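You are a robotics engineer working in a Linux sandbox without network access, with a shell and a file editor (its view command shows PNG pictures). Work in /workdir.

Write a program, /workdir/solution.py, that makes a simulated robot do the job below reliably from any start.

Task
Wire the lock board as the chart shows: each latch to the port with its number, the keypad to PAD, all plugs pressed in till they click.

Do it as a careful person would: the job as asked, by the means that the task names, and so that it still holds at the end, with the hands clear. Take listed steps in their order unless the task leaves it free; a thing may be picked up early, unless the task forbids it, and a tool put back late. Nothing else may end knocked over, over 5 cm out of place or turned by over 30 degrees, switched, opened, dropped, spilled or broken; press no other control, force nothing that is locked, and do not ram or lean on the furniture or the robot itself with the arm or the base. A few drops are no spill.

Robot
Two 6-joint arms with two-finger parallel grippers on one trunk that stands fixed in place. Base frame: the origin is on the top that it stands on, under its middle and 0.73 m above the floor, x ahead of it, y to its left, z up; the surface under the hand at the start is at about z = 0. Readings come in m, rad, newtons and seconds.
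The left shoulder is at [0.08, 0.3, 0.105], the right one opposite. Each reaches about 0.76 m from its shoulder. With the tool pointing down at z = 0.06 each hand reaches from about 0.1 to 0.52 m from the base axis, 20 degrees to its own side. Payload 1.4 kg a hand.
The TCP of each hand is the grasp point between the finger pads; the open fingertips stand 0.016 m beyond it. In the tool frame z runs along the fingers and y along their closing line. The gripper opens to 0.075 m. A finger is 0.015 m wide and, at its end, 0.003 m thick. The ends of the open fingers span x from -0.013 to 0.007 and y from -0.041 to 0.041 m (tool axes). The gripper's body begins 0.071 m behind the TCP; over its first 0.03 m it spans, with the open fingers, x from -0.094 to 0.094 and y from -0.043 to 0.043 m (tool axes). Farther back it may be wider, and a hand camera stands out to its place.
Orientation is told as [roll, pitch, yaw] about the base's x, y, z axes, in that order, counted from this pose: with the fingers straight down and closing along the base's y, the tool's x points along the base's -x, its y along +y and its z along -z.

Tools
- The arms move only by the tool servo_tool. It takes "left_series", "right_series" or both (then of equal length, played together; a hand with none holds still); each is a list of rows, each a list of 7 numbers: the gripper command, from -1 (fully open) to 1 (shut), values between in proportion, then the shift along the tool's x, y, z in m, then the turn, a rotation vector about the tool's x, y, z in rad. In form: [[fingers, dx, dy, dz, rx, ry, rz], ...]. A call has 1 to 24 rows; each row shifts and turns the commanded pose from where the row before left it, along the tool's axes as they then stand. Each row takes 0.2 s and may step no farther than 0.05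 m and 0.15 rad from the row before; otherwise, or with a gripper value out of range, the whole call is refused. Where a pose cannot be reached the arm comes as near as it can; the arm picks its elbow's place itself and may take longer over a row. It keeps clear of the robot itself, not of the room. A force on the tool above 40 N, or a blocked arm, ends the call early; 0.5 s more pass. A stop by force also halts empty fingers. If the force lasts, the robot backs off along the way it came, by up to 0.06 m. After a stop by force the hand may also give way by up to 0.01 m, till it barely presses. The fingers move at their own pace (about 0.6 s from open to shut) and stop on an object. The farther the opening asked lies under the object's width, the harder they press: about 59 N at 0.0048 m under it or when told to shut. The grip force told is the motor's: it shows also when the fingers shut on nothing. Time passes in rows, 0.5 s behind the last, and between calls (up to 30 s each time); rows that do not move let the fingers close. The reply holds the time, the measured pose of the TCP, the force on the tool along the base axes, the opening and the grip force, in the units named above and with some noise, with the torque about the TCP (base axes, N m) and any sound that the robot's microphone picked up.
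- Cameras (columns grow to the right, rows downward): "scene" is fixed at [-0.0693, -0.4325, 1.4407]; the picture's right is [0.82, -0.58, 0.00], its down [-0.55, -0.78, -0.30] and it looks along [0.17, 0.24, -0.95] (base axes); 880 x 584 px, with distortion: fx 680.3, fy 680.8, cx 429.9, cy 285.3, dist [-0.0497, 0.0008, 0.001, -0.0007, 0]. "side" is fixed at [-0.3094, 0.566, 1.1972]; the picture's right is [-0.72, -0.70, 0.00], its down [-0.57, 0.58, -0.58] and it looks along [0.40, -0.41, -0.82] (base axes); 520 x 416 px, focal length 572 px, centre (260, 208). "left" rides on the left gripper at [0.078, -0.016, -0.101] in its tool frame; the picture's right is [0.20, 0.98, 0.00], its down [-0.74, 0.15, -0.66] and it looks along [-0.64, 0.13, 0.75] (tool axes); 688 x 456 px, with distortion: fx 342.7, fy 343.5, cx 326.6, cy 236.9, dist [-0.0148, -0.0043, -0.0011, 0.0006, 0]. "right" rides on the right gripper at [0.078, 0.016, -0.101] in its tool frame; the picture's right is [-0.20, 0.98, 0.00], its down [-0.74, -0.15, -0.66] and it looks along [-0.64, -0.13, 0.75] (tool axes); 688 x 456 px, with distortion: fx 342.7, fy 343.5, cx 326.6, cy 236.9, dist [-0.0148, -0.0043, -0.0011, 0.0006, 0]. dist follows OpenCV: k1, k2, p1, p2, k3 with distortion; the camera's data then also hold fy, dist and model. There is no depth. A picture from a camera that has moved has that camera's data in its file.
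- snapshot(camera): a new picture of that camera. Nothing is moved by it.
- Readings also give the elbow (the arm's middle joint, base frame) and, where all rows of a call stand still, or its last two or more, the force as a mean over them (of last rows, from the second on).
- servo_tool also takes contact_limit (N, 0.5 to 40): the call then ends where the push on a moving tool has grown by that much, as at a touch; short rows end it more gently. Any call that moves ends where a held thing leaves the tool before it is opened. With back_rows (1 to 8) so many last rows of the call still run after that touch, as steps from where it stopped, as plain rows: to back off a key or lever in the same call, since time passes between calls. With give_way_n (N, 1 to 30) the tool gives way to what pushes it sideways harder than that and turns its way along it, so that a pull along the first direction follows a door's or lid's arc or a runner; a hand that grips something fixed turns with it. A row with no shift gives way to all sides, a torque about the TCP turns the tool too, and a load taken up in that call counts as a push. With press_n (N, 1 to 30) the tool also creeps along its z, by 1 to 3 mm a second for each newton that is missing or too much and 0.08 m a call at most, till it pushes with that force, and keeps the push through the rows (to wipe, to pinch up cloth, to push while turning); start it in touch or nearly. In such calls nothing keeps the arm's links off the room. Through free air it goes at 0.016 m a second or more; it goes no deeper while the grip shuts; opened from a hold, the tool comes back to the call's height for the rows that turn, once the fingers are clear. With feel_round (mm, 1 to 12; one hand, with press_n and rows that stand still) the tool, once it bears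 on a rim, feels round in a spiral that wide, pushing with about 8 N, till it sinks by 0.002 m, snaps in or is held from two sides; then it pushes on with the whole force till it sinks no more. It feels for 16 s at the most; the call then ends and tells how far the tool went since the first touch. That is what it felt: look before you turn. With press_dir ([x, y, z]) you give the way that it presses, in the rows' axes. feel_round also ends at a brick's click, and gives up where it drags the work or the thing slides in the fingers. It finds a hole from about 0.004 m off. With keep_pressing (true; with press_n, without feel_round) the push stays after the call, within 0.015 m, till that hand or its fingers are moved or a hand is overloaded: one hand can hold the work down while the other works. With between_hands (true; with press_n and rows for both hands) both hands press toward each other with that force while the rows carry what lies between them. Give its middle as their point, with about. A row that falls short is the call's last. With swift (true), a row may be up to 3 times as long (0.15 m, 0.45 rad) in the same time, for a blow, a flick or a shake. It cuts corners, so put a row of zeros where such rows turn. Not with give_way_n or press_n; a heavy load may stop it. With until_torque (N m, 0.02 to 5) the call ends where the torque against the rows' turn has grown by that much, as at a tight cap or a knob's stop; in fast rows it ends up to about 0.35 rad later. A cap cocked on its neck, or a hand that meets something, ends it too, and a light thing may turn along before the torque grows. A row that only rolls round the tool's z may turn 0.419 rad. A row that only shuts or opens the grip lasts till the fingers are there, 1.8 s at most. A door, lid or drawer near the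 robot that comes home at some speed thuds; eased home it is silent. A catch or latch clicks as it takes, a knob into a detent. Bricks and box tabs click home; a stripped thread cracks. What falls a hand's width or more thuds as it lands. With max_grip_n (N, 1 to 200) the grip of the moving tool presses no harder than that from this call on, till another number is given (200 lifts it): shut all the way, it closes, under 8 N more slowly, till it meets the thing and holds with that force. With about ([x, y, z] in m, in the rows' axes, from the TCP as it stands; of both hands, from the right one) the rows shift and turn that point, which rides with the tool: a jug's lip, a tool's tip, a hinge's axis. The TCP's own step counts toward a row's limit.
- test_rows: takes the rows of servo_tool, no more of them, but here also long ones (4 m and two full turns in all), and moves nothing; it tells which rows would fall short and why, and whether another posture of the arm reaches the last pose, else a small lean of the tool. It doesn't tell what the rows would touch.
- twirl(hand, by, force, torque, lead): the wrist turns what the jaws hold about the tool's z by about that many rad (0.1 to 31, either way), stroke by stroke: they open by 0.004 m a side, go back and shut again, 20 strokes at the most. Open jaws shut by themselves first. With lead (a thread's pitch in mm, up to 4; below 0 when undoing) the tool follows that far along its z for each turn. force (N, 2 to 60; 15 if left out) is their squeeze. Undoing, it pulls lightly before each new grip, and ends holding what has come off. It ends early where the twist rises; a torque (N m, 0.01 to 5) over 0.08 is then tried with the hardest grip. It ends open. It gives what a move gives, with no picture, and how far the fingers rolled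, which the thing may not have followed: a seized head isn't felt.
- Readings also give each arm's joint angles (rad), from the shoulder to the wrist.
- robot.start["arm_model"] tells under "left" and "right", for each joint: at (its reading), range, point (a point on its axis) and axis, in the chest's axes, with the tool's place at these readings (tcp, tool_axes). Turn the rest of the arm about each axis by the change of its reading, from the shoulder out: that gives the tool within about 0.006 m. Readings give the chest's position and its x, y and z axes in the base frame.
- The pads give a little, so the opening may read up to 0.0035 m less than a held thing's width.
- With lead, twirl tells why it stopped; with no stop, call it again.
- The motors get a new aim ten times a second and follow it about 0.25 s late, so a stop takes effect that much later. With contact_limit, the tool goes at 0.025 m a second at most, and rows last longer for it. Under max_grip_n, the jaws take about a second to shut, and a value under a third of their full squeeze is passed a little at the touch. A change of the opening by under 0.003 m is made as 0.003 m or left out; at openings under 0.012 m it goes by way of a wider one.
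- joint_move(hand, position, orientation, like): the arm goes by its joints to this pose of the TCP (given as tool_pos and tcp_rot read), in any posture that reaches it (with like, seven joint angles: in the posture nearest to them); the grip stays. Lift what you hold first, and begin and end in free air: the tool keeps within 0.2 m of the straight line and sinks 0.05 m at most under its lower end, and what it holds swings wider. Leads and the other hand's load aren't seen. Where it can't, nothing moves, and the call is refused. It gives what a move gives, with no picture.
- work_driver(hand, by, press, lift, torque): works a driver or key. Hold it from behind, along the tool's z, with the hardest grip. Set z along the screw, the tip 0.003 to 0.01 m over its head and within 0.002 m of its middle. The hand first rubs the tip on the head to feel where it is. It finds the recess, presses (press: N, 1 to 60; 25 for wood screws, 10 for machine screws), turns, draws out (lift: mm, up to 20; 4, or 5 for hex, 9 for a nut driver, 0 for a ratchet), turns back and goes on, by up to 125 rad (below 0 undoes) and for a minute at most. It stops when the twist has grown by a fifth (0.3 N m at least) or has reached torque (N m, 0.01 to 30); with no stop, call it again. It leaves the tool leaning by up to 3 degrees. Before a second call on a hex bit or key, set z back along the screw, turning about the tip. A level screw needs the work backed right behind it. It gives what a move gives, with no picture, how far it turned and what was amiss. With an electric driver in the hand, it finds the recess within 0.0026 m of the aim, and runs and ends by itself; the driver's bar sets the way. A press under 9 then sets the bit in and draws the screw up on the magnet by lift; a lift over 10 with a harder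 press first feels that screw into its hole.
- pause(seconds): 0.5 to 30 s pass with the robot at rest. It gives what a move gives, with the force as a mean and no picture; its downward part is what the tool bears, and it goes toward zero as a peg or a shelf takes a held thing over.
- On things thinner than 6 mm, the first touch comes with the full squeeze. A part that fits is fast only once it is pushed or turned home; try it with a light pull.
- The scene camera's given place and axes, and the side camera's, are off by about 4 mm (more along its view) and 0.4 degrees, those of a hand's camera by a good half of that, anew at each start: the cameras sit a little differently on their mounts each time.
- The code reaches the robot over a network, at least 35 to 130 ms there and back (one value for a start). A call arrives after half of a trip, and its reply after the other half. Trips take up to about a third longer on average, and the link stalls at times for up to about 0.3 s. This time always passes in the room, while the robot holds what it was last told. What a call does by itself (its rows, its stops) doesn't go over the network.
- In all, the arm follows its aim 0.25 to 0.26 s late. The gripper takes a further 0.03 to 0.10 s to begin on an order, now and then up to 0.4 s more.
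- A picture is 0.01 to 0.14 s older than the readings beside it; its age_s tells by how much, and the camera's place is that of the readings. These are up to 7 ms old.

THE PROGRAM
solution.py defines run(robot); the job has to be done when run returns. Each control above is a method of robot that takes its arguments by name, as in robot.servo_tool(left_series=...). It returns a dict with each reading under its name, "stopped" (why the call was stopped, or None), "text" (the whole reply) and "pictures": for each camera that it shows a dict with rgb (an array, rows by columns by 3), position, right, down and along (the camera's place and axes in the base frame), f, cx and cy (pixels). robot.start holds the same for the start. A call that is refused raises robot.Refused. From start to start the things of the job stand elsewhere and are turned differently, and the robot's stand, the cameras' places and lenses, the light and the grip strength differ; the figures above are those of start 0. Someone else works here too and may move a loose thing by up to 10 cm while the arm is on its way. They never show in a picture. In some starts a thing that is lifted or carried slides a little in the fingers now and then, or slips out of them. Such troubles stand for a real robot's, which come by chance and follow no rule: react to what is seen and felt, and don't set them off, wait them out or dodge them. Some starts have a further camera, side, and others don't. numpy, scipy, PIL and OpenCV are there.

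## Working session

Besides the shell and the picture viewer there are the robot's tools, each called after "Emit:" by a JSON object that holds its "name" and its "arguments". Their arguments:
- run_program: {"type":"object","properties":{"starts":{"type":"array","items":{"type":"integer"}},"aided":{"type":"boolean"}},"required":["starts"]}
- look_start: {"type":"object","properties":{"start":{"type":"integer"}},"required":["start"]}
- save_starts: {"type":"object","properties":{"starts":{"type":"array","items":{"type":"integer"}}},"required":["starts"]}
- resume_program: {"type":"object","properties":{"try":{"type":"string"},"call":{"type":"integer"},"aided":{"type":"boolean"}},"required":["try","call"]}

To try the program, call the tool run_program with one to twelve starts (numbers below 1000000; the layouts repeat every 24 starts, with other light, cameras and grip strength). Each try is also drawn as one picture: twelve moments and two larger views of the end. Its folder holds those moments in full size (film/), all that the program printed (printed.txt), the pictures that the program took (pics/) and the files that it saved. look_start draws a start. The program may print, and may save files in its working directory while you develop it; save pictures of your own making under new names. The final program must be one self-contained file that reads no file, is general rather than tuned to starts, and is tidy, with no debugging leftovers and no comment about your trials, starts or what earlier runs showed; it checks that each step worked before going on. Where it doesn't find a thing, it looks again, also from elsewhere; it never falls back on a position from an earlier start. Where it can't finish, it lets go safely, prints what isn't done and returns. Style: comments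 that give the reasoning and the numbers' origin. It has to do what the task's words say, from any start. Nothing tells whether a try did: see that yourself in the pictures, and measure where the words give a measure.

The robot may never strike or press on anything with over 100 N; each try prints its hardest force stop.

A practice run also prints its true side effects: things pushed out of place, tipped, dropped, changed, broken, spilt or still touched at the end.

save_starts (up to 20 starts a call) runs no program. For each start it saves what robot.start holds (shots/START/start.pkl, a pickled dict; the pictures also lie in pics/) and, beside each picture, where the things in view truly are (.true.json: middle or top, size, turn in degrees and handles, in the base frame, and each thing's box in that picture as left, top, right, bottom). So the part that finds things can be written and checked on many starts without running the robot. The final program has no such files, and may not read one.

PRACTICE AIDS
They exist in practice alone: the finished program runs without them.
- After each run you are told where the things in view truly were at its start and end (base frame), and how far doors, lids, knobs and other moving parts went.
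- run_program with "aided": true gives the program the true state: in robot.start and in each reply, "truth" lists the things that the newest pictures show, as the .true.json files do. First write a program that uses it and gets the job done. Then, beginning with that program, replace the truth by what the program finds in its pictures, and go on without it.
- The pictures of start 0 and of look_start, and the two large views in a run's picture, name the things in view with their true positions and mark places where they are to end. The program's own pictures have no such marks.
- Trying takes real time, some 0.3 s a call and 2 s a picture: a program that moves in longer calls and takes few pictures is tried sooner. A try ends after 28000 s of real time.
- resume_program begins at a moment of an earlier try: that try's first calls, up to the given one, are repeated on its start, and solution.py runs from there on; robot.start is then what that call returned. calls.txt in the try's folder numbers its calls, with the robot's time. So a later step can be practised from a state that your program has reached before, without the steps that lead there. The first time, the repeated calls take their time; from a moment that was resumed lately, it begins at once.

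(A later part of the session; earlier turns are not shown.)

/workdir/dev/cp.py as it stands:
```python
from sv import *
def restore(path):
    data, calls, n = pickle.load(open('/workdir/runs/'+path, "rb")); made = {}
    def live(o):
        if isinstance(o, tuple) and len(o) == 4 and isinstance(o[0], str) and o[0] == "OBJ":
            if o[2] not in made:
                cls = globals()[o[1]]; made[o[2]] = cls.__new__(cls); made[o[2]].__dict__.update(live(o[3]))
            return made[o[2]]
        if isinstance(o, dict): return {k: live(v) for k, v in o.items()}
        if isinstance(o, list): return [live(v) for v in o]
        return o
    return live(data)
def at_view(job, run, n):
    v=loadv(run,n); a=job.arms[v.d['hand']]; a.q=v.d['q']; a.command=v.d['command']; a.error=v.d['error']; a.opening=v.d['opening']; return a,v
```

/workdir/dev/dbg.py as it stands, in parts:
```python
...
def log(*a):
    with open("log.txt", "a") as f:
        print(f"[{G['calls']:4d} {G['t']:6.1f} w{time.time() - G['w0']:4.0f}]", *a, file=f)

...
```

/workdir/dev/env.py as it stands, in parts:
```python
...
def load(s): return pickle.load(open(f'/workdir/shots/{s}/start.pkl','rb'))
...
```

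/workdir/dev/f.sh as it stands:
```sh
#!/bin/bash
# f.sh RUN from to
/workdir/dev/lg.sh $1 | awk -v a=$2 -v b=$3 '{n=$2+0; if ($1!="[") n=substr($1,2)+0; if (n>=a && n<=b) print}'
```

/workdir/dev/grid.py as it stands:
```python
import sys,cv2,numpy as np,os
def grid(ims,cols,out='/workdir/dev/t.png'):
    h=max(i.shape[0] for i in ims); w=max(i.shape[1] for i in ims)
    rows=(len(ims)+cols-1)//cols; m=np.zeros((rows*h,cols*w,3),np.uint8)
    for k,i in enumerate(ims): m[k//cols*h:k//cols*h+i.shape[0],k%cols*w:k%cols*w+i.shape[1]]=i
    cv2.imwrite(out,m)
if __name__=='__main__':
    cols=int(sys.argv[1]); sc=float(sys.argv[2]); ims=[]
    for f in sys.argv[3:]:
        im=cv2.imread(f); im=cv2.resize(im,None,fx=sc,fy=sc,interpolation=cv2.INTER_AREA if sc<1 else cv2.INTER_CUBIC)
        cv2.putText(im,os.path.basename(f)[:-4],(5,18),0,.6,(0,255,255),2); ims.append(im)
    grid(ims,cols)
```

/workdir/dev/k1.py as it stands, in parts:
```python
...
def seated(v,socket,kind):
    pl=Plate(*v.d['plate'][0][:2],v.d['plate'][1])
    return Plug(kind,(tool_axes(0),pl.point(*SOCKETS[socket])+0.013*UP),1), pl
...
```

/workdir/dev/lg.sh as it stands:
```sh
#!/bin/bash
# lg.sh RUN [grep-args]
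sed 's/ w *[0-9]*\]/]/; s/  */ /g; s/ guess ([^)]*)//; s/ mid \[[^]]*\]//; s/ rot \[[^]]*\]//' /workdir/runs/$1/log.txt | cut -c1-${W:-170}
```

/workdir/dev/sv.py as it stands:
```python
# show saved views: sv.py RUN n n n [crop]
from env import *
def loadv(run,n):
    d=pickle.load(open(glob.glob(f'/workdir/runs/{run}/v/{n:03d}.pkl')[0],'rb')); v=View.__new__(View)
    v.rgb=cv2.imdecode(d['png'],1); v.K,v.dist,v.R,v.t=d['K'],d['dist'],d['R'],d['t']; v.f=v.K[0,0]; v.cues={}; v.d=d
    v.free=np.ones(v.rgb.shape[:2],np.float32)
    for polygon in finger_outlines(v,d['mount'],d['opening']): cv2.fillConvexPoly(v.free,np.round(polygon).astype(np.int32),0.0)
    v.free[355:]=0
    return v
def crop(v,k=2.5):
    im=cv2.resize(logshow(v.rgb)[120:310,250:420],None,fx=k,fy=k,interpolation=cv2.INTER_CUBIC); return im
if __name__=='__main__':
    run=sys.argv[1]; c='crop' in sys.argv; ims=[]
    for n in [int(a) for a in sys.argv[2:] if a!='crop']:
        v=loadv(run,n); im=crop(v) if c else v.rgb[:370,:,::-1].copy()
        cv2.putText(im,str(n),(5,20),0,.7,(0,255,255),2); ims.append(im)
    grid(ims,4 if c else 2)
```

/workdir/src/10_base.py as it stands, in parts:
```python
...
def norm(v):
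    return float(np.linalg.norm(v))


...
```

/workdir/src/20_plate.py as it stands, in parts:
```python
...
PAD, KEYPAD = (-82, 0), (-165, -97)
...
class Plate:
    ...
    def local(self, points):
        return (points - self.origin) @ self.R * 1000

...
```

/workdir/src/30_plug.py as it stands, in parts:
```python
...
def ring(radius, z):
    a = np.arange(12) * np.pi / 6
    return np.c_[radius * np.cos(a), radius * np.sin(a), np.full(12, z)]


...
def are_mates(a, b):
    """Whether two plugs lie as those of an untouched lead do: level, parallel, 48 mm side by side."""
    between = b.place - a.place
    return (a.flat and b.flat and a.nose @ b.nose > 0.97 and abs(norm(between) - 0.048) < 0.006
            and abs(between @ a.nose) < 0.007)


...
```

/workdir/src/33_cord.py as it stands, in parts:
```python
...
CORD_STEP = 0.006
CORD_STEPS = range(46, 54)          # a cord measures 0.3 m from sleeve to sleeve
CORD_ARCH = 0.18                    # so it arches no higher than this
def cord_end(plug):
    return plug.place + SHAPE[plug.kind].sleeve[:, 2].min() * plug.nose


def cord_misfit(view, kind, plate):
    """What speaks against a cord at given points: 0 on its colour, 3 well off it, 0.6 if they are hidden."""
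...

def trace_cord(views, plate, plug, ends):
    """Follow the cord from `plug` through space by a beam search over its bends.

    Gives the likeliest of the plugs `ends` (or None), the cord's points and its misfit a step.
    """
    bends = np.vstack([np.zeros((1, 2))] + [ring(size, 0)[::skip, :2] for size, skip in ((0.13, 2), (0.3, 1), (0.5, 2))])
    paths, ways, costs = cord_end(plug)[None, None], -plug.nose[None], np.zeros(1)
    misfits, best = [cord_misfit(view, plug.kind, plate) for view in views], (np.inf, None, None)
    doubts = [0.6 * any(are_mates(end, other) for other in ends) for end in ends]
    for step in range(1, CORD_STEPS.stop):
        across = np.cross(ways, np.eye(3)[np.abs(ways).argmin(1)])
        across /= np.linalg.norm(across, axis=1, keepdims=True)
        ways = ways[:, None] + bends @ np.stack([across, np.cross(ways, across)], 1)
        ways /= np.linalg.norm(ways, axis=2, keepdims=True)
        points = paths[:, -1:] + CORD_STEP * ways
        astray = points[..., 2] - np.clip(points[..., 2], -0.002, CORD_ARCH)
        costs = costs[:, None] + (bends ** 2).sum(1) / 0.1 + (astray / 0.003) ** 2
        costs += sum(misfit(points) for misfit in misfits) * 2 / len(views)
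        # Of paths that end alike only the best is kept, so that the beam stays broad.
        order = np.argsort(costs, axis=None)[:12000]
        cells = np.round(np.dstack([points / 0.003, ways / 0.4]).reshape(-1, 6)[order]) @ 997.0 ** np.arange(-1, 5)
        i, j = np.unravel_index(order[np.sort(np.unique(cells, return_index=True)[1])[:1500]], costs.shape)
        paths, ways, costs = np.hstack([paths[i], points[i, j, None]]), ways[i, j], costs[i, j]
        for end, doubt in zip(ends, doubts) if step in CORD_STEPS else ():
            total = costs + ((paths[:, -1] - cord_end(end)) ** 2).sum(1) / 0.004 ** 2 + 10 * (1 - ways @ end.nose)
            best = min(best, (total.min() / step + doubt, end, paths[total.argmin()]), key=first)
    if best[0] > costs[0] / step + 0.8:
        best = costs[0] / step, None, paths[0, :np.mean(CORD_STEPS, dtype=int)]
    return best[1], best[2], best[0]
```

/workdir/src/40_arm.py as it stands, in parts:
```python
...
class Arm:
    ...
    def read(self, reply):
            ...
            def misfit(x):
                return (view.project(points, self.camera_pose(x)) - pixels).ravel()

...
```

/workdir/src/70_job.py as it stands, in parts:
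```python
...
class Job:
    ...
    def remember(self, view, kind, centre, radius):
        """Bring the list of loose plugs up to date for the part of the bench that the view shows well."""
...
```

```bash
cd /workdir; cat > dev/t1.py <<'E'
import re,glob
for f in sorted(glob.glob('/workdir/runs/03[1-5]*/log.txt')):
    L=open(f).read().splitlines(); out=[]; pend=False; kind=''
    for l in L:
        if 'CONNECT' in l: kind=l.split('CONNECT')[1].split()[0][0]
        if ' grasp ' in l: pend=True
        m=re.search(r'held \((.*?)\) q([\d.]+) guess.*open ([\d.]+)/([\d.]+)',l)
        if m and pend: out.append(f"{kind}{m[3]}/q{m[2][1:]}"); pend=False
    print(f.split('/')[-2],' '.join(out))
E
python3 dev/t1.py
```

```text
031_start10 r12.9/q.81
032_start10 r14.1/q.89 r14.1/q.84
033_start1 b14.1/q.97 b13.2/q.83
034_start16 b14.0/q.93 b13.0/q.85 r14.0/q.89 r14.0/q.95 r13.9/q.76 r14.2/q.92 r14.0/q.90 r14.2/q.89 r13.9/q.89 r13.9/q.88 r13.9/q.95 r14.2/q.87 r14.2/q.87
034_start3 b13.9/q.87 b13.9/q.92 b13.0/q.78 r13.9/q.89 r13.0/q.81 r13.0/q.70 r14.2/q.91 r14.2/q.80 r14.2/q.75 r13.0/q.85 r13.0/q.75
035_start11 b13.9/q.94 b14.9/q.66 b13.0/q.88 b13.0/q.88 b13.1/q.75 r14.0/q.90 r14.1/q.95 r13.9/q.89 r14.0/q.88 r14.0/q.88 r13.1/q.64 r14.1/q.91 b14.2/q.49 r13.1/q.53 b13.0/q.82 b14.2/q.54 b13.9/q.55
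035_start5 b14.2/q.92 b13.9/q.94 b13.9/q.87 r13.9/q.91 r14.2/q.94 r12.9/q.89 r14.2/q.91 r12.9/q.91 r13.9/q.95 r13.9/q.91 r13.9/q.92 r13.9/q.94 r13.9/q.84 r12.9/q.97 r13.9/q.92 r12.9/q.85 r13.9/q.87 r13.9/q.96 r12.9/q.91 r12.9/q.92
```

```bash
cd /workdir; cat dev/env.py; sed -n 1,135p src/20_plate.py
```

```text
import glob,json,pickle,time,sys
for _f in sorted(glob.glob('/workdir/src/[0-8]*.py')): exec(compile(open(_f).read(),_f,'exec'))
np.set_printoptions(precision=4,suppress=True,linewidth=200)
from grid import grid
def load(s): return pickle.load(open(f'/workdir/shots/{s}/start.pkl','rb'))
def loadview(f):
    c=json.load(open(f[:-4]+'.json')); c['rgb']=cv2.imread(f)[:,:,::-1].copy(); return View(c)
def drawplug(view,kind,pose,im,k=1,o=(0,0)):
    s=SHAPE[kind]
    for P,col in((s.body,(0,255,0)),(s.sleeve,(255,255,0)),(s.nose,(0,255,255))):
        cv2.polylines(im,[(((outline_of(view,P,pose)-o+.5)*k-.5)*8).astype(np.int32)],True,col,1,cv2.LINE_AA,3)
def loadkept(f):
    d=pickle.load(open(f,'rb')); v=View.__new__(View)
    v.rgb,v.K,v.dist,v.R,v.t=d['rgb'],d['K'],d['dist'],d['R'],d['t']; v.free=d['free'].astype(np.float32); v.f=v.K[0,0]; v.cues={}; v.extra=d['extra']
    return v
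def logshow(rgb):
    g=np.log(rgb[...,::-1].astype(np.float32)+4)-np.log(4); return np.clip(g/np.log(55)*255,0,255).astype(np.uint8)
D=np.degrees; Rd=np.radians
def scatter(x,y,title='',lim=None,size=(420,300),cols=None):
    im=np.full((size[1],size[0],3),255,np.uint8)
    x0,x1,y0,y1=lim or (min(x),max(x),min(y),max(y))
    P=lambda a,b:(int((a-x0)/(x1-x0)*size[0]),int((y1-b)/(y1-y0)*size[1]))
    st=lambda r:10**np.floor(np.log10(r/2.01))/2*(1 if r/10**np.floor(np.log10(r/2.01))<8 else 2)
    for a in np.arange(np.ceil(x0/st(x1-x0)),x1/st(x1-x0))*st(x1-x0): cv2.line(im,P(a,y0),P(a,y1),(150,)*3 if abs(a)<1e-9 else (225,)*3); cv2.putText(im,f'{a:g}',(P(a,0)[0]+1,size[1]-3),0,.35,(0,0,0))
    for b in np.arange(np.ceil(y0/st(y1-y0)),y1/st(y1-y0))*st(y1-y0): cv2.line(im,P(x0,b),P(x1,b),(150,)*3 if abs(b)<1e-9 else (225,)*3); cv2.putText(im,f'{b:g}',(2,P(0,b)[1]-2),0,.35,(0,0,0))
    for i,(a,b) in enumerate(zip(x,y)): cv2.circle(im,P(a,b),2,cols[i] if cols else (200,0,0),-1)
    cv2.putText(im,title,(40,15),0,.5,(0,0,200)); cv2.rectangle(im,(0,0),(size[0]-1,size[1]-1),(0,0,0)); return im
# ---------------------------------------------------------------------------
# Pictures
# ---------------------------------------------------------------------------

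class View:
    """A picture with its lens and the camera's pose (columns of R: right, down, along)."""

    def __init__(self, picture):
        self.rgb = np.ascontiguousarray(picture["rgb"])
        self.f = picture["f"]
        self.K = np.array([[self.f, 0, picture["cx"]], [0, picture.get("fy", self.f), picture["cy"]], [0, 0, 1.0]])
        self.dist = np.array(picture.get("dist", np.zeros(5)), float)
        u, _, vt = np.linalg.svd(np.array([picture[k] for k in ("right", "down", "along")]).T)
        self.R, self.t = u @ vt, np.array(picture["position"], float)
        self.free = np.ones(self.rgb.shape[:2], np.float32)     # 0 where the hand hides the room
        self.cues = {}

    def seen_from(self, pose):
        view = copy.copy(self)
        view.R, view.t = pose
        return view

    def project(self, points, pose=None):
        R, t = pose or (self.R, self.t)
        Q = (np.asarray(points, float) - t) @ R
        z = np.maximum(Q[..., 2], 1e-3)
        x, y = np.clip(Q[..., 0] / z, -1.6, 1.6), np.clip(Q[..., 1] / z, -1.6, 1.6)
        k1, k2, p1, p2, k3 = self.dist
        r = x * x + y * y
        g = 1 + r * (k1 + r * (k2 + r * k3))
        uv = np.stack([self.K[0, 0] * (x * g + 2 * p1 * x * y + p2 * (r + 2 * x * x)) + self.K[0, 2],
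                       self.K[1, 1] * (y * g + p1 * (r + 2 * y * y) + 2 * p2 * x * y) + self.K[1, 2]], -1)
        uv[Q[..., 2] < 1e-3] = -1e3
        return uv

    def rays(self, pixels):
        flat = cv2.undistortPoints(np.array(pixels, float).reshape(-1, 1, 2), self.K, self.dist).reshape(-1, 2)
        return np.c_[flat, np.ones(len(flat))] @ self.R.T

    def sample(self, image, points):
        return cv2.remap(image, self.project(points).astype(np.float32), None, cv2.INTER_LINEAR)

    def free_at(self, pixels):
        return map_coordinates(self.free, [pixels[:, 1], pixels[:, 0]], order=0) > 0.5

    def shows(self, points):
        return self.free_at(self.project(np.reshape(points, (-1, 3))))

    def balanced(self):
        """The picture without its colour cast: bench and plate, which fill most of it, are grey."""
        if "grey" not in self.cues:
            image = cv2.GaussianBlur(self.rgb.astype(np.float32), (0, 0), 0.6)
            some = image[::6, ::6].reshape(-1, 3)
            level = some.mean(1)
            grey = some[(level > 60) & (np.ptp(some, axis=1) < 0.25 * level)]
            if len(grey) > 50:
                image /= np.median(grey / grey.mean(1, keepdims=True), 0)
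            self.cues["grey"] = image
        return self.cues["grey"]

    def colour(self, kind):
        """+1 on red or blue, -1 off it, 0 where the hand hides the room."""
        if kind not in self.cues:
            share = colour_share(cv2.GaussianBlur(self.balanced(), (0, 0), 0.6), kind)
            self.cues[kind] = np.clip((share - 0.25) / 0.1, -1, 1)
        return np.where(self.free > 0, self.cues[kind], np.maximum(self.cues[kind], 0))


def colour_share(rgb, kind):
    """How red or blue a colour is, whatever the light; the last terms cancel yellow and teal."""
    r, g, b = np.moveaxis(rgb, -1, 0)
    if kind == "red":
        return (r - g - np.maximum(g - b - 4, 0)) / (r + 7)
    return 1.6 * (b - g - 0.5 * np.maximum(2 * g - r - b, 0)) / (b + 7)


def hull(pixels):
    return cv2.convexHull(pixels.astype(np.float32), clockwise=False)[:, 0].astype(float)


def outside(polygon, pixels):
    """Distance of pixels outside a convex polygon; negative within."""
    edge = np.roll(polygon, -1, 0) - polygon
    normal = np.c_[edge[:, 1], -edge[:, 0]] / (np.linalg.norm(edge, axis=1)[:, None] + 1e-9)
    return (pixels @ normal.T - (polygon * normal).sum(1)).max(1)


def along_outline(polygon, spacing, corner):
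    """Points along a convex polygon, `corner` pixels clear of its corners, with outward normals."""
    rows = [np.zeros((0, 4))]
    for a, b in zip(polygon, np.roll(polygon, -1, 0)):
        length = norm(b - a)
        d = (b - a) / max(length, 1e-9)
        rows += [np.r_[a + s * d, d[1], -d[0]][None] for s in np.arange(corner, min(length, 400) - corner, spacing)]
    rows = np.vstack(rows)
    return rows[:, :2], rows[:, 2:]


def profiles(image, points, normals, steps, order=1):
    at = points[:, None] + normals[:, None] * steps[:, None]
    return map_coordinates(image, [at[..., 1], at[..., 0]], order=order)


def masked_match(image, mask, template, noise):
    """Normalised correlation over the unmasked pixels; 0 where most of the pattern is hidden."""
    def corr(a, b):
        return cv2.matchTemplate(a, b, cv2.TM_CCORR)

    T, I, ones = template - template.mean(), (image - image.mean()) * mask, np.ones_like(template)
    n, sum_i, sum_t = corr(mask, ones) + 1e-3, corr(I, ones), corr(mask, T)
    var_i = np.maximum(corr(I * I, ones) - sum_i ** 2 / n, 0)
    var_t = np.maximum(corr(mask, T * T) - sum_t ** 2 / n, 0)
    score = (corr(I, T) - sum_i * sum_t / n) / np.sqrt((var_i + n * noise ** 2) * var_t + 1e-3)
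    return np.where(var_t > 0.55 * (T * T).sum(), score, 0)


def peak(score):
    """Row and column of the maximum to a fraction of a pixel, and its height (0 on the rim)."""
    i, j = np.unravel_index(score.argmax(), score.shape)
    if not (0 < i < score.shape[0] - 1 and 0 < j < score.shape[1] - 1):
        return i, j, 0.0

    def vertex(a, b, c):
        return 0.5 * (a - c) / min(a - 2 * b + c, -1e-9)

    return i + vertex(*score[i - 1:i + 2, j]), j + vertex(*score[i, j - 1:j + 2]), score[i, j]


# ---------------------------------------------------------------------------
# The lock board
# ---------------------------------------------------------------------------
# Sizes in mm, measured on the part by photogrammetry. The origin lies midway between ports 2
# and 5, x toward the chart, y to the left. Board, latches and keypad end in one plane, TOP.

TOP = 0.018
```

```bash
cd /workdir; for r in runs/0[23]*; do n=$(grep -c "  END" $r/log.txt 2>/dev/null); echo -n "$(basename $r):$n/$(ls $r/cp*.pkl 2>/dev/null | wc -l) "; done; df -h /workdir | tail -1
```

```text
020_start3:/0 020_start9:/0 021_start1:0/5 021_start20:0/5 022_start20:0/1 022_start7:0/1 023_start20:0/5 023_start7:0/5 024_start20:0/8 024_start7:0/6 025_start20:0/12 025_start7:0/10 026_start20:0/13 026_start7:0/12 027_start1:0/39 027_start10:0/29 028_start10:0/0 029_start0:/0 030_start10:0/0 031_start10:0/4 032_start10:0/5 033_start1:0/5 034_start16:0/29 034_start3:0/23 035_start11:9/36 035_start5:11/41 /dev/vda        252G  4.4G   77G   6% /
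```

```bash
cd /workdir/dev; cat > cases.py <<'E'
# collect follow_cord cases: (run, checkpoint, tied, views, chosen end)
import re,glob,os,pickle
out=[]
for f in sorted(glob.glob('/workdir/runs/0[23456789]*/log.txt')):
    run=f.split('/')[-2]
    if int(run[:3])<24: continue
    cur=None
    for l in open(f):
        m=re.match(r'\[ *(\d+) .*=== CONNECT (\w+) (latch \d|port \d|PAD|keypad) (latch \d|port \d|PAD|keypad)',l)
        if m: cur=dict(run=run,cp=int(m[1]),kind=m[2],socket=m[3],tied=m[4],views=[],end=None); out.append(cur); continue
        if cur is None: continue
        m=re.search(r'  v(\d+) ',l)
        if m: cur['views'].append(int(m[1]))
        m=re.search(r'(?:trace|END) ([rb]\[.*?\])',l)
        if m: cur['end']=m[1]
        if 'END None' in l: cur['end']=None
        if 'best of' in l or 'LAYOUT' in l or 'CONNECT' in l: cur=None
out=[c for c in out if c['views'] and os.path.exists(f"/workdir/runs/{c['run']}/cp{c['cp']:04d}.pkl")]
pickle.dump(out,open('cases.pkl','wb'))
if __name__=='__main__':
    print(len(out))
    for c in out: print(c['run'],c['cp'],c['tied'],len(c['views']),c['end'])
E
python3 cases.py
```

```text
80
024_start20 46 keypad 2 None
024_start20 64 keypad 2 None
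024_start7 64 keypad 2 None
024_start7 84 keypad 2 None
024_start7 103 keypad 2 None
026_start20 37 keypad 2 b[ -30.1 -230.6   11. ]
026_start20 128 latch 2 3 r[  93.  -251.8   14.7]
026_start20 192 latch 2 3 r[  72.8 -247.8    7. ]
026_start20 253 latch 2 2 r[  60.3 -244.3    7. ]
026_start7 40 keypad 2 b[ -66.9 -239.     8.7]
026_start7 124 latch 2 3 r[   9.7 -235.1    8. ]
026_start7 204 latch 4 2 r[ -56.9 -224.6   10.2]
027_start1 73 keypad 2 b[-112.6 -226.2    9.2]
027_start1 78 keypad 3 b[-115.7 -227.1    9.2]
027_start1 164 latch 2 2 r[-102.2 -252.7    8.1]
027_start1 234 latch 4 2 r[-183.8 -244.4    8.2]
027_start1 266 latch 4 3 r[ -31.  -111.5   13.8]
027_start1 358 latch 4 2 r[  64.9 -290.8    8. ]
027_start1 456 latch 4 2 r[  41.9 -275.8   12.8]
027_start1 544 latch 4 2 r[  11.8 -278.8    8. ]
027_start1 570 latch 4 2 r[  -6.  -253.1    8.5]
027_start1 657 latch 4 3 r[ -21.  -275.7    9.2]
027_start1 748 latch 4 2 r[ -35.3 -282.9    7.2]
027_start1 821 latch 4 2 r[ -43.7 -276.8   14.4]
027_start1 898 latch 4 2 r[ -42.5 -274.5    9.3]
027_start1 972 latch 4 2 r[ -50.5 -263.8   13.6]
027_start1 1061 latch 4 4 r[ -35.4 -232.7    8.2]
027_start10 49 keypad 9 b[-156.9 -312.     7.5]
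027_start10 141 latch 2 3 r[ 136.8 -267.3   10.1]
027_start10 188 latch 2 4 r[ 121.4 -293.     8.4]
027_start10 269 latch 4 2 r[ -92.7 -243.1    7. ]
027_start10 504 port 6 4 r[99.8 65.6 15.4]
027_start10 517 port 6 2 r[105.3  71.2  10.8]
027_start10 529 port 6 2 r[117.7  64.1   9.1]
027_start10 539 port 6 7 r[111.3  68.3  12. ]
027_start10 559 port 6 9 r[115.5  64.2  10.4]
027_start10 582 port 6 6 r[117.3  64.3   9.1]
027_start10 596 port 6 9 None
027_start10 620 port 6 2 r[117.7  63.8   9.7]
031_start10 141 latch 2 3 r[ 132.  -269.1   16. ]
031_start10 155 latch 2 3 r[ 128.  -269.8   11.9]
032_start10 164 latch 2 3 r[  2.3 -39.2  26.8]
033_start1 98 keypad 4 b[-183.    68.1    8.9]
034_start16 46 keypad 2 b[-127.3 -236.6    9.4]
034_start16 123 latch 2 2 r[  15.8 -277.9    8.4]
034_start16 148 latch 2 5 r[   1.3 -106.7   18.3]
034_start16 163 latch 2 5 r[  -3.7 -122.4   16.4]
034_start16 261 latch 4 3 r[ -35.5 -233.3   11.1]
034_start16 331 latch 6 3 r[-157.5 -231.7    9.1]
034_start16 347 latch 6 3 r[-158.8 -231.9   10.2]
034_start16 428 latch 1 2 r[ 46.3 257.    7.5]
034_start16 463 latch 1 2 r[ 53.2 245.6  11.5]
034_start16 538 latch 3 6 None
034_start3 43 keypad 2 b[-130.2 -237.2   15.7]
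034_start3 70 keypad 2 b[-143.9  131.5    9.4]
034_start3 162 latch 2 2 r[  20.6 -239.2    8.1]
034_start3 194 latch 2 2 r[  36.6 -237.4    8.4]
034_start3 265 latch 4 2 r[-207.2 -232.8    8.1]
034_start3 341 latch 6 2 r[  -1.8 -244.5   14.3]
034_start3 352 latch 6 3 None
035_start11 44 keypad 3 b[-204.6 -313.    12.8]
035_start11 186 keypad 2 b[-130.1  -77.8   11.5]
035_start11 283 latch 2 3 r[  51.4 -244.9   12.3]
035_start11 371 latch 4 2 r[-152.4 -244.4    7.9]
035_start11 455 latch 6 6 None
035_start11 494 latch 6 6 r[-180.5   -5.5   10.5]
035_start11 578 PAD 2 b[-152.8 -126.5   16.3]
035_start11 604 latch 6 5 r[-40.7 -24.1  24. ]
035_start11 711 keypad 6 None
035_start5 49 keypad 2 b[-193.5 -260.9    7.8]
035_start5 79 keypad 2 b[-150.4  140.6    9.7]
035_start5 215 latch 2 2 r[  16.1 -206.2   11.6]
035_start5 292 latch 4 4 r[  33.2 -247.9    9.2]
035_start5 379 latch 6 2 r[ -10.1 -275.2    7.6]
035_start5 419 latch 6 2 r[ -41.7 -273.5    7.3]
035_start5 452 latch 6 2 r[ -56.3 -267.2    7.6]
035_start5 550 latch 6 2 r[-146.4 -324.    11.5]
035_start5 638 latch 1 5 r[ 42.8 237.5   6.7]
035_start5 726 latch 3 2 r[-188.5  231.1    9.3]
035_start5 805 latch 5 2 r[ 69.  257.3   8.3]
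```

```bash
cd /workdir/dev; cp -r ../src ../bak/src_035; cat ed.py; cat > e.py <<'E'
from ed import *
s=open('/workdir/src/33_cord.py').read()
i=s.index('def trace_cord')
s=s[:i]+'''def cord_beams(misfits, plug):
    """Follow the cord from `plug` through space by a beam search over its bends.

    Gives after each step the best paths, their last directions and their costs.
    """
    bends = np.vstack([np.zeros((1, 2))] + [ring(size, 0)[::skip, :2] for size, skip in ((0.13, 2), (0.3, 1), (0.5, 2))])
    paths, ways, costs = cord_end(plug)[None, None], -plug.nose[None], np.zeros(1)
    while True:
        yield paths, ways, costs
        across = np.cross(ways, np.eye(3)[np.abs(ways).argmin(1)])
        across /= np.linalg.norm(across, axis=1, keepdims=True)
        ways = ways[:, None] + bends @ np.stack([across, np.cross(ways, across)], 1)
        ways /= np.linalg.norm(ways, axis=2, keepdims=True)
        points = paths[:, -1:] + CORD_STEP * ways
        astray = points[..., 2] - np.clip(points[..., 2], -0.002, CORD_ARCH)
        costs = costs[:, None] + (bends ** 2).sum(1) / 0.1 + (astray / 0.003) ** 2
        costs += sum(misfit(points) for misfit in misfits) * 2 / len(misfits)
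        # Of paths that end alike only the best is kept, so that the beam stays broad.
        order = np.argsort(costs, axis=None)[:12000]
        cells = np.round(np.dstack([points / 0.003, ways / 0.4]).reshape(-1, 6)[order]) @ 997.0 ** np.arange(-1, 5)
        i, j = np.unravel_index(order[np.sort(np.unique(cells, return_index=True)[1])[:1500]], costs.shape)
        paths, ways, costs = np.hstack([paths[i], points[i, j, None]]), ways[i, j], costs[i, j]


def trace_cord(views, plate, plug, ends):
    """The likeliest course of the cord from `plug`, and for each of `ends` the misfit a step if it leads there.

    A search may lose its cord where another one crosses, so one comes to meet it from each end.
    """
    misfits = [cord_misfit(view, plug.kind, plate) for view in views]
    out, scores = list(itertools.islice(cord_beams(misfits, plug), CORD_STEPS + 1)), []
    for end in ends:
        back, least = list(itertools.islice(cord_beams(misfits, end), 34)), np.inf
        for step in (20, 30, 40, CORD_STEPS):
            paths, ways, costs = out[step - 3]
            for other, against, more in back[CORD_STEPS - step:CORD_STEPS - step + 7:2]:
                joint = cdist(np.c_[paths[:, -1] / 0.004, 2.2 * ways], np.c_[other[:, -1] / 0.004, -2.2 * against], "sqeuclidean")
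                least = min(least, (joint + costs[:, None] + more).min())
        scores.append(least / CORD_STEPS)
    return out[-1][0][0], scores
'''
s=s.replace('CORD_STEPS = range(46, 54)          # a cord measures 0.3 m from sleeve to sleeve','CORD_STEPS = 49                     # give or take 3: a cord measures 0.3 m from sleeve to sleeve')
s=s.replace('back, least = list(itertools.islice(cord_beams(misfits, end), 34)), np.inf','back, least = list(itertools.islice(cord_beams(misfits, end), 36)), np.inf')
open('/workdir/src/33_cord.py','w').write(s)
E
python3 e.py; cat > tr.py <<'E'
from cp import *
import multiprocessing as mp
cases=pickle.load(open('cases.pkl','rb'))
def one(c):
  try:
    job=restore(f"{c['run']}/cp{c['cp']:04d}.pkl"); anchor=job.room.seated[c['tied']]; views=[]; out=f"{c['run']} {c['cp']} {c['tied']} {c['end']}"
    loc=lambda p: np.round(job.room.plate.local(p)+[0,0,18]).astype(int)
    for n in c['views'][:6]:
        v=loadv(c['run'],n); views=views[-2:]+[v]; job.remember(v,anchor.kind,anchor.place,0.36)
        if len(views)<2: continue
        ends=[p for p in job.room.loose if p.kind==anchor.kind and norm(p.place-anchor.place)<0.34]
        cord,sc=trace_cord(views,job.room.plate,anchor,ends)
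        o=np.argsort(sc)[:3]
        out+="\n    "+" | ".join(f"{loc(ends[k].place)[:2]}{'M' if any(are_mates(ends[k],e) for e in ends) else ''} {sc[k]:.2f}" for k in o)
    return out
  except Exception as e: return f"{c['run']} {c['cp']} {e!r}"
if __name__=='__main__':
    sel=[c for c in cases if int(c['run'][:3])>=int(sys.argv[1]) and not (c['run']=='027_start10' and c['cp']>520) and not (c['run']=='027_start1' and c['cp']>600)]
    with mp.Pool(2) as P:
        for r in P.imap(one,sel): print(r.replace("\n    ","  //  "),flush=True)
E
export OMP_NUM_THREADS=1 OPENBLAS_NUM_THREADS=1; time python3 tr.py 26
```

```text
def sub(path, old, new, count=1):
    p='/workdir/'+path; s=open(p).read()
    assert s.count(old)>=1, (path, old[:60])
    assert count!=1 or s.count(old)==1, ('many', path, old[:60])
    open(p,'w').write(s.replace(old,new))
def between(path, start, end, new):
    p='/workdir/'+path; s=open(p).read()
    i=s.index(start); j=s.index(end,i) if end else len(s)
    open(p,'w').write(s[:i]+new+s[j:])
026_start20 37 keypad b[ -30.1 -230.6   11. ]  //  [ -30 -231] 0.66
026_start20 128 latch 2 r[  93.  -251.8   14.7]  //  [  95 -254] 0.65 | [ -73 -282]M 15.00 | [-119 -274]M 15.45  //  [  95 -254] 0.55 | [ -72 -281]M 21.53 | [-119 -274]M 27.83
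026_start20 192 latch 2 r[  72.8 -247.8    7. ]  //  [  73 -248] 1.00 | [ -72 -281]M 1.50 | [-119 -274]M 1.71  //  [  73 -248] 1.05 | [ -72 -282]M 14.59 | [-120 -273]M 25.49
026_start20 253 latch 2 r[  60.3 -244.3    7. ]  //  [  60 -244] 0.97 | [ -72 -282]M 12.38 | [-120 -273]M 17.57
026_start7 40 keypad b[ -66.9 -239.     8.7]  //  [ -67 -239] 0.44
026_start7 124 latch 2 r[   9.7 -235.1    8. ]  //  [  10 -235] 0.54 | [  25 -304]M 50.54 | [ -21 -299]M 71.07  //  [  10 -235] 0.49 | [  25 -304]M 12.04 | [ -21 -299]M 13.94
026_start7 204 latch 4 r[ -56.9 -224.6   10.2]  //  [ -57 -225] 0.58 | [-186 -315]M 52.76 | [-234 -317]M 67.52
027_start1 73 keypad b[-112.6 -226.2    9.2]  //  [-113 -226] 0.57 | [-287 -391] 59.01
027_start1 78 keypad b[-115.7 -227.1    9.2]  //  [-116 -227] 0.64 | [-287 -391] 53.48  //  [-116 -227] 0.66 | [-287 -391] 59.48
027_start1 164 latch 2 r[-102.2 -252.7    8.1]  //  [-102 -253] 0.33 | [   7 -309]M 9.68 | [  53 -320]M 11.46
027_start1 234 latch 4 r[-183.8 -244.4    8.2]  //  [-184 -244] 0.29 | [  53 -320]M 2.67 | [   7 -309]M 5.23
027_start1 266 latch 4 r[ -31.  -111.5   13.8]  //  [ -32 -112] 0.44 | [  53 -320]M 2.65 | [   7 -309]M 17.40  //  [ -31 -112] 0.53 | [   7 -311]M 21.65 | [  53 -321]M 30.47
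027_start1 358 latch 4 r[  64.9 -290.8    8. ]  //  [  65 -291] 0.36 | [ 43 -26] 22.56
027_start1 456 latch 4 r[  41.9 -275.8   12.8]  //  [  42 -276] 0.35 | [ 44 -27] 14.83
027_start1 544 latch 4 r[  11.8 -278.8    8. ]  //  [  12 -279] 0.55 | [ 43 -27] 22.52
027_start1 570 latch 4 r[  -6.  -253.1    8.5]  //  [  -6 -253] 0.56 | [ 43 -27] 18.55
027_start10 49 keypad b[-156.9 -312.     7.5]  //  [-158 -311] 0.86 | [-284 -400] 42.11  //  [-156 -311] 11.84 | [-284 -400] 114.66  //  [-157 -311] 2.44 | [-284 -400] 32.94  //  [-157 -311] 9.99 | [-284 -400] 171.55  //  [-157 -311] 6.94 | [-284 -400] 70.70
027_start10 141 latch 2 r[ 136.8 -267.3   10.1]  //  [ 132 -269] 0.27 | [-129 -230] 8.86 | [-149 -220] 11.00  //  [ 137 -267] 0.63 | [-129 -230] 14.12 | [ -50 -287]M 35.72
027_start10 188 latch 2 r[ 121.4 -293.     8.4]  //  [ 121 -293] 0.54 | [ -50 -286]M 19.67 | [ -96 -277]M 34.31  //  [ 120 -290] 0.67 | [ -50 -284]M 35.67 | [-148 -219] 45.64  //  [ 121 -293] 0.59 | [ -50 -284]M 25.35 | [ -96 -277]M 43.53
027_start10 269 latch 4 r[ -92.7 -243.1    7. ]  //  [ -93 -243] 0.25 | [-130 -230] 6.60 | [-148 -220] 9.36
027_start10 504 port 6 r[99.8 65.6 15.4]  //  [106  71] 0.57 | [-148 -220] 16.09 | [-130 -230] 17.68  //  [-148 -220] 19.85 | [-130 -230] 21.14  //  [100  66] 1.53 | [-148 -220] 6.11 | [-130 -230] 6.97
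027_start10 517 port 6 r[105.3  71.2  10.8]  //  [105  71] 0.49 | [  96 -159] 1.80 | [-130 -230] 32.39
031_start10 141 latch 2 r[ 132.  -269.1   16. ]  //  [ 132 -269] 0.27 | [-130 -230] 8.87 | [-150 -220] 10.99  //  [ 132 -269] 0.28 | [-130 -230] 15.11 | [ -50 -286]M 39.59
031_start10 155 latch 2 r[ 128.  -269.8   11.9]  //  [ 128 -270] 0.61 | [-130 -230] 17.44 | [-150 -220] 20.63  //  [ 128 -270] 0.48 | [-130 -230] 24.37 | [ -50 -287]M 39.47
032_start10 164 latch 2 r[  2.3 -39.2  26.8]  //  [  2 -39] 0.34 | [-130 -230] 69.89 | [-149 -220] 73.59  //  [  2 -39] 0.34 | [-130 -230] 50.50 | [-149 -220] 53.60
033_start1 98 keypad b[-183.    68.1    8.9]  //  [-183   67] 0.35 | [-287 -391] 105.27  //  [-183   67] 0.35 | [-287 -391] 79.79  //  [-183   68] 0.34 | [-287 -391] 104.63
034_start16 46 keypad b[-127.3 -236.6    9.4]  //  [-127 -237] 0.44
034_start16 123 latch 2 r[  15.8 -277.9    8.4]  //  [  16 -278] 0.28 | [ -81 -331] 31.79 | [-112 -309] 42.37
034_start16 148 latch 2 r[   1.3 -106.7   18.3]  //  [   1 -107] 1.40 | [-112 -306] 66.88 | [-179 -303] 82.26  //  [   1 -107] 0.95 | [-112 -306] 54.43 | [-179 -303] 63.10  //  [   1 -107] 0.62 | [-112 -306] 138.26 | [ -81 -330] 150.20  //  [   1 -107] 0.60 | [-112 -306] 64.75 | [ -81 -330] 70.94
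034_start16 163 latch 2 r[  -3.7 -122.4   16.4]  //  [  -3 -122] 0.75 | [-112 -306] 128.37 | [ -81 -331] 139.24  //  [  -4 -123] 0.60 | [-112 -306] 135.78 | [ -81 -331] 150.19  //  [  -4 -123] 0.70 | [-112 -306] 62.81 | [ -81 -331] 71.42  //  [  -4 -122] 0.51 | [-112 -306] 76.27 | [ -81 -331] 79.53
034_start16 261 latch 4 r[ -35.5 -233.3   11.1]  //  [ -35 -233] 3.63 | [-225 -292]M 130.98 | [-179 -303]M 131.93  //  [ -35 -233] 0.42 | [-179 -303]M 79.93 | [-225 -292]M 96.50
034_start16 331 latch 6 r[-157.5 -231.7    9.1]  //  [-157 -232] 0.59  //  [-157 -232] 0.48
034_start16 347 latch 6 r[-158.8 -231.9   10.2]  //  [-158 -233] 0.56  //  [-159 -232] 0.44
034_start16 428 latch 1 r[ 46.3 257.    7.5]  //  [ 46 257] 0.32 | [-65 270]M 33.58 | [-116  272]M 54.93
034_start16 463 latch 1 r[ 53.2 245.6  11.5]  //  [ 53 246] 0.33 | [-65 269]M 26.82 | [-113  269]M 42.91
034_start16 538 latch 3 None  //  [-46 233] 0.87 | [-51 -60] 32.38 | [-191  292]M 161.57  //  [-46 233] 0.58 | [-191  292]M 166.31 | [-240  289]M 207.08  //  [-46 233] 0.47 | [104 -91] 11.83 | [-191  292]M 152.55  //  [-46 233] 0.54 | [104 -91] 14.33 | [-191  292]M 152.75  //  [-46 233] 0.55 | [-191  292]M 131.79 | [-240  289]M 157.89
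034_start3 43 keypad b[-130.2 -237.2   15.7]  //  [-130 -237] 0.42
034_start3 70 keypad b[-143.9  131.5    9.4]  //  [-144  131] 0.31 | [-130 -237] 15.99
034_start3 162 latch 2 r[  20.6 -239.2    8.1]  //  [  21 -239] 0.34 | [  67 -289]M 8.81 | [  20 -284]M 9.83
034_start3 194 latch 2 r[  36.6 -237.4    8.4]  //  [  37 -237] 0.44 | [  21 -284]M 12.88 | [  69 -288]M 12.98
034_start3 265 latch 4 r[-207.2 -232.8    8.1]  //  [-207 -233] 0.29 | [  21 -284]M 1.55 | [  67 -287]M 2.98
034_start3 341 latch 6 r[  -1.8 -244.5   14.3]  //  [  -2 -244] 0.37
034_start3 352 latch 6 None  //  [ -70 -254] 0.99  //  [ -70 -254] 1.45 | [ 183 -179] 237.29
035_start11 44 keypad b[-204.6 -313.    12.8]  //  [-204 -314] 0.82  //  [-205 -313] 222.18
035_start11 186 keypad b[-130.1  -77.8   11.5]  //  [-130  -78] 0.80
035_start11 283 latch 2 r[  51.4 -244.9   12.3]  //  [  51 -245] 0.43 | [-119 -277]M 69.07 | [-166 -271]M 89.00  //  [  51 -245] 0.38 | [-117 -275]M 50.14 | [-165 -269]M 73.91
035_start11 371 latch 4 r[-152.4 -244.4    7.9]  //  [-152 -244] 0.35 | [-190 -264] 7.17 | [-252 -292] 22.53
035_start11 455 latch 6 None  //  [-119 -232] 2.15  //  [-117 -234] 1.41  //  [-117 -234] 0.90  //  [-119 -233] 0.86  //  [-119 -233] 0.90
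035_start11 494 latch 6 r[-180.5   -5.5   10.5]  //  [-182   -7] 6.12  //  [-180   -5] 11.28  //  [-180   -5] 7.36  //  [-180   -5] 18.68  //  [-180   -5] 0.75
035_start11 578 PAD b[-152.8 -126.5   16.3]  //  [-153 -127] 3.18
035_start11 604 latch 6 r[-40.7 -24.1  24. ]  //  [-38 -34] 1.50  //  [-38 -34] 2.13  //  [-41 -24] 1.63  //  [-41 -24] 1.33
035_start11 711 keypad None  //  [-281  -61] 0.99 | [-226  -84] 1.25  //  [-282  -61] 2.26  //  [-283  -59] 8.10  //  [-281  -62] 12.12  //  [-281  -62] 1.60
035_start5 49 keypad b[-193.5 -260.9    7.8]  //  [-193 -261] 0.40
035_start5 79 keypad b[-150.4  140.6    9.7]  //  [-150  141] 0.26 | [-193 -261] 4.59
035_start5 215 latch 2 r[  16.1 -206.2   11.6]  //  [  16 -206] 0.30 | [  81 -320]M 36.67 | [  33 -327]M 39.15
035_start5 292 latch 4 r[  33.2 -247.9    9.2]  //  [  32 -248] 0.30 | [134  98] 9.60 | [ -54 -323]M 148.66  //  [  33 -248] 0.43 | [134  98] 15.39 | [ -55 -321]M 115.13  //  [  33 -248] 0.47 | [134  98] 22.08 | [ -54 -321]M 36.60
035_start5 379 latch 6 r[ -10.1 -275.2    7.6]  //  [ -10 -275] 0.31
035_start5 419 latch 6 r[ -41.7 -273.5    7.3]  //  [ -42 -273] 0.39
035_start5 452 latch 6 r[ -56.3 -267.2    7.6]  //  [ -56 -267] 0.42
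035_start5 550 latch 6 r[-146.4 -324.    11.5]  //  [-146 -324] 2.67
035_start5 638 latch 1 r[ 42.8 237.5   6.7]  //  [ 42 238] 0.68 | [133 281]M 9.77 | [134  98] 14.27  //  [ 40 235] 0.87 | [131 278]M 14.52 | [134  98] 18.09  //  [ 40 235] 0.76 | [134  98] 1.70 | [132 281]M 23.41  //  [ 43 237] 0.50 | [132 280]M 11.78 | [ 91 302]M 12.93
035_start5 726 latch 3 r[-188.5  231.1    9.3]  //  [-188  231] 0.31 | [ 90 301]M 42.32 | [132 280]M 47.66
035_start5 805 latch 5 r[ 69.  257.3   8.3]  //  [ 69 257] 0.31
real	2m19.490s
user	4m20.751s
sys	0m4.188s
```

```bash
cd /workdir; W=150 dev/f.sh 035_start11 545 578 | grep -v "land\|held" | cut -c1-140 | head -70; cd dev; python3 sv.py 035_start11 164 165 166 163
```

```text
[ 546 786.9] v154 left [-52.8 -15.2 54.6] f89 t-27 r-1 marks 8 d[-0.9 -0.2 0.7] TIP [-53.8 -34.1 19.4]
[ 548 790.0] v155 left [-47.6 -11.6 54.8] f89 t-28 r-2 marks 7 d[-0.4 -0.2 0.3] TIP [-48.7 -30.8 19.7]
[ 550 793.2] v156 left [-43.3 -8.4 53.5] f90 t-27 r-1 marks 7 d[ 0.1 -0. 0.1] TIP [-43.7 -27.1 18.2]
[ 551 796.4] !! servo_tool heard pop stopped None
[ 552 796.4] v157 left [-19.9 3. 53.3] f92 t-26 r3 marks 6 d[ 1.7 -1.5 -1. ] TIP [-17.4 -14.8 17.6]
[ 554 799.5] v158 left [-23.2 5. 52.5] f91 t-25 r3 marks 5 d[ 1.4 0.2 -0.9] TIP [-20.6 -12.3 16.6]
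[ 556 802.7] v159 left [-29.9 -0.9 52.3] f92 t-27 r2 marks 13 d[ 2. 0.5 -0.7] TIP [-27.8 -19.6 17. ]
[ 558 805.8] v160 left [-41.6 -10.7 51.4] f90 t-28 r0 marks 13 d[-0. -0.2 0.5] TIP [-41.2 -29.8 16.2]
[ 559 807.7] bear [ -0. -0. -18.] aim [-42. -28. 9.] got [-46. -29.9 6.7] F [ 1.1 -1.2 22.8]
[ 560 809.1] !! servo_tool heard snap stopped None
[ 560 809.1] bear [ -0. -0. -26.] aim [-42. -28. 9.] got [-46.4 -25.6 -3.3] F [-1.6 2.3 25.1]
[ 566 815.0] v161 left [-94.5 47.4 162.7] f89 t-30 r0 marks 17 d[0.9 0.9 0.2] 
[ 566 815.0] stands False [-165. -97. 31.] dz 0.0 q0.00
[ 566 815.0] stands True [-82. 0. 31.] dz 0.9 q0.34
[ 566 815.0] stands True [ 62. -150. 31.] dz -0.4 q0.87
[ 566 815.0] stands True [ 0. 28. 31.] dz 0.1 q0.45
[ 566 815.0] stands True [ -18. -150. 31.] dz -0.7 q0.73
[ 566 815.0] stands True [ 42. -28. 31.] dz -0.1 q0.66
[ 566 815.0] stands True [ -98. -150. 31.] dz 0.2 q0.86
[ 566 815.0] stands False [-42. -28. 31.] dz 0.2 q0.65
[ 569 821.9] v162 left [-116.8 -15.6 181.5] f-120 t44 r0 marks 17 d[-0.2 0.3 1.6] 
[ 569 821.9] stands False [-165. -97. 31.] dz 0.0 q0.00
[ 569 821.9] stands False [-42. -28. 31.] dz 0.0 q0.00
[ 571 826.7] v163 left [-272.4 -37.4 154.8] f150 t-29 r-1 marks 26 d[-0.6 0.3 -2.5] 
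[ 571 826.7] stands False [-165. -97. 31.] dz -6.0 q0.14
[ 571 826.7] stands False [-42. -28. 31.] dz 0.3 q0.46
[ 573 829.0] v164 left [-151.9 30.1 160.1] f149 t-30 r0 marks 26 d[-1.2 -1.6 1.1] 
[ 573 829.0] stands False [-42. -28. 31.] dz 0.1 q0.38
[ 576 835.9] v165 left [-88.1 -23.2 150. ] f1 t30 r0 marks 13 d[ 0.4 0.6 -1.5] 
[ 576 835.9] stands False [-42. -28. 31.] dz 5.5 q0.56
[ 578 837.5] v166 left [-138.6 -23.6 177.6] f-0 t45 r-0 marks 17 d[-0.3 -0.1 -2.2] 
[ 578 837.5] stands False [-42. -28. 31.] dz 1.5 q0.55
[ 578 837.5] === CONNECT blue keypad PAD
```

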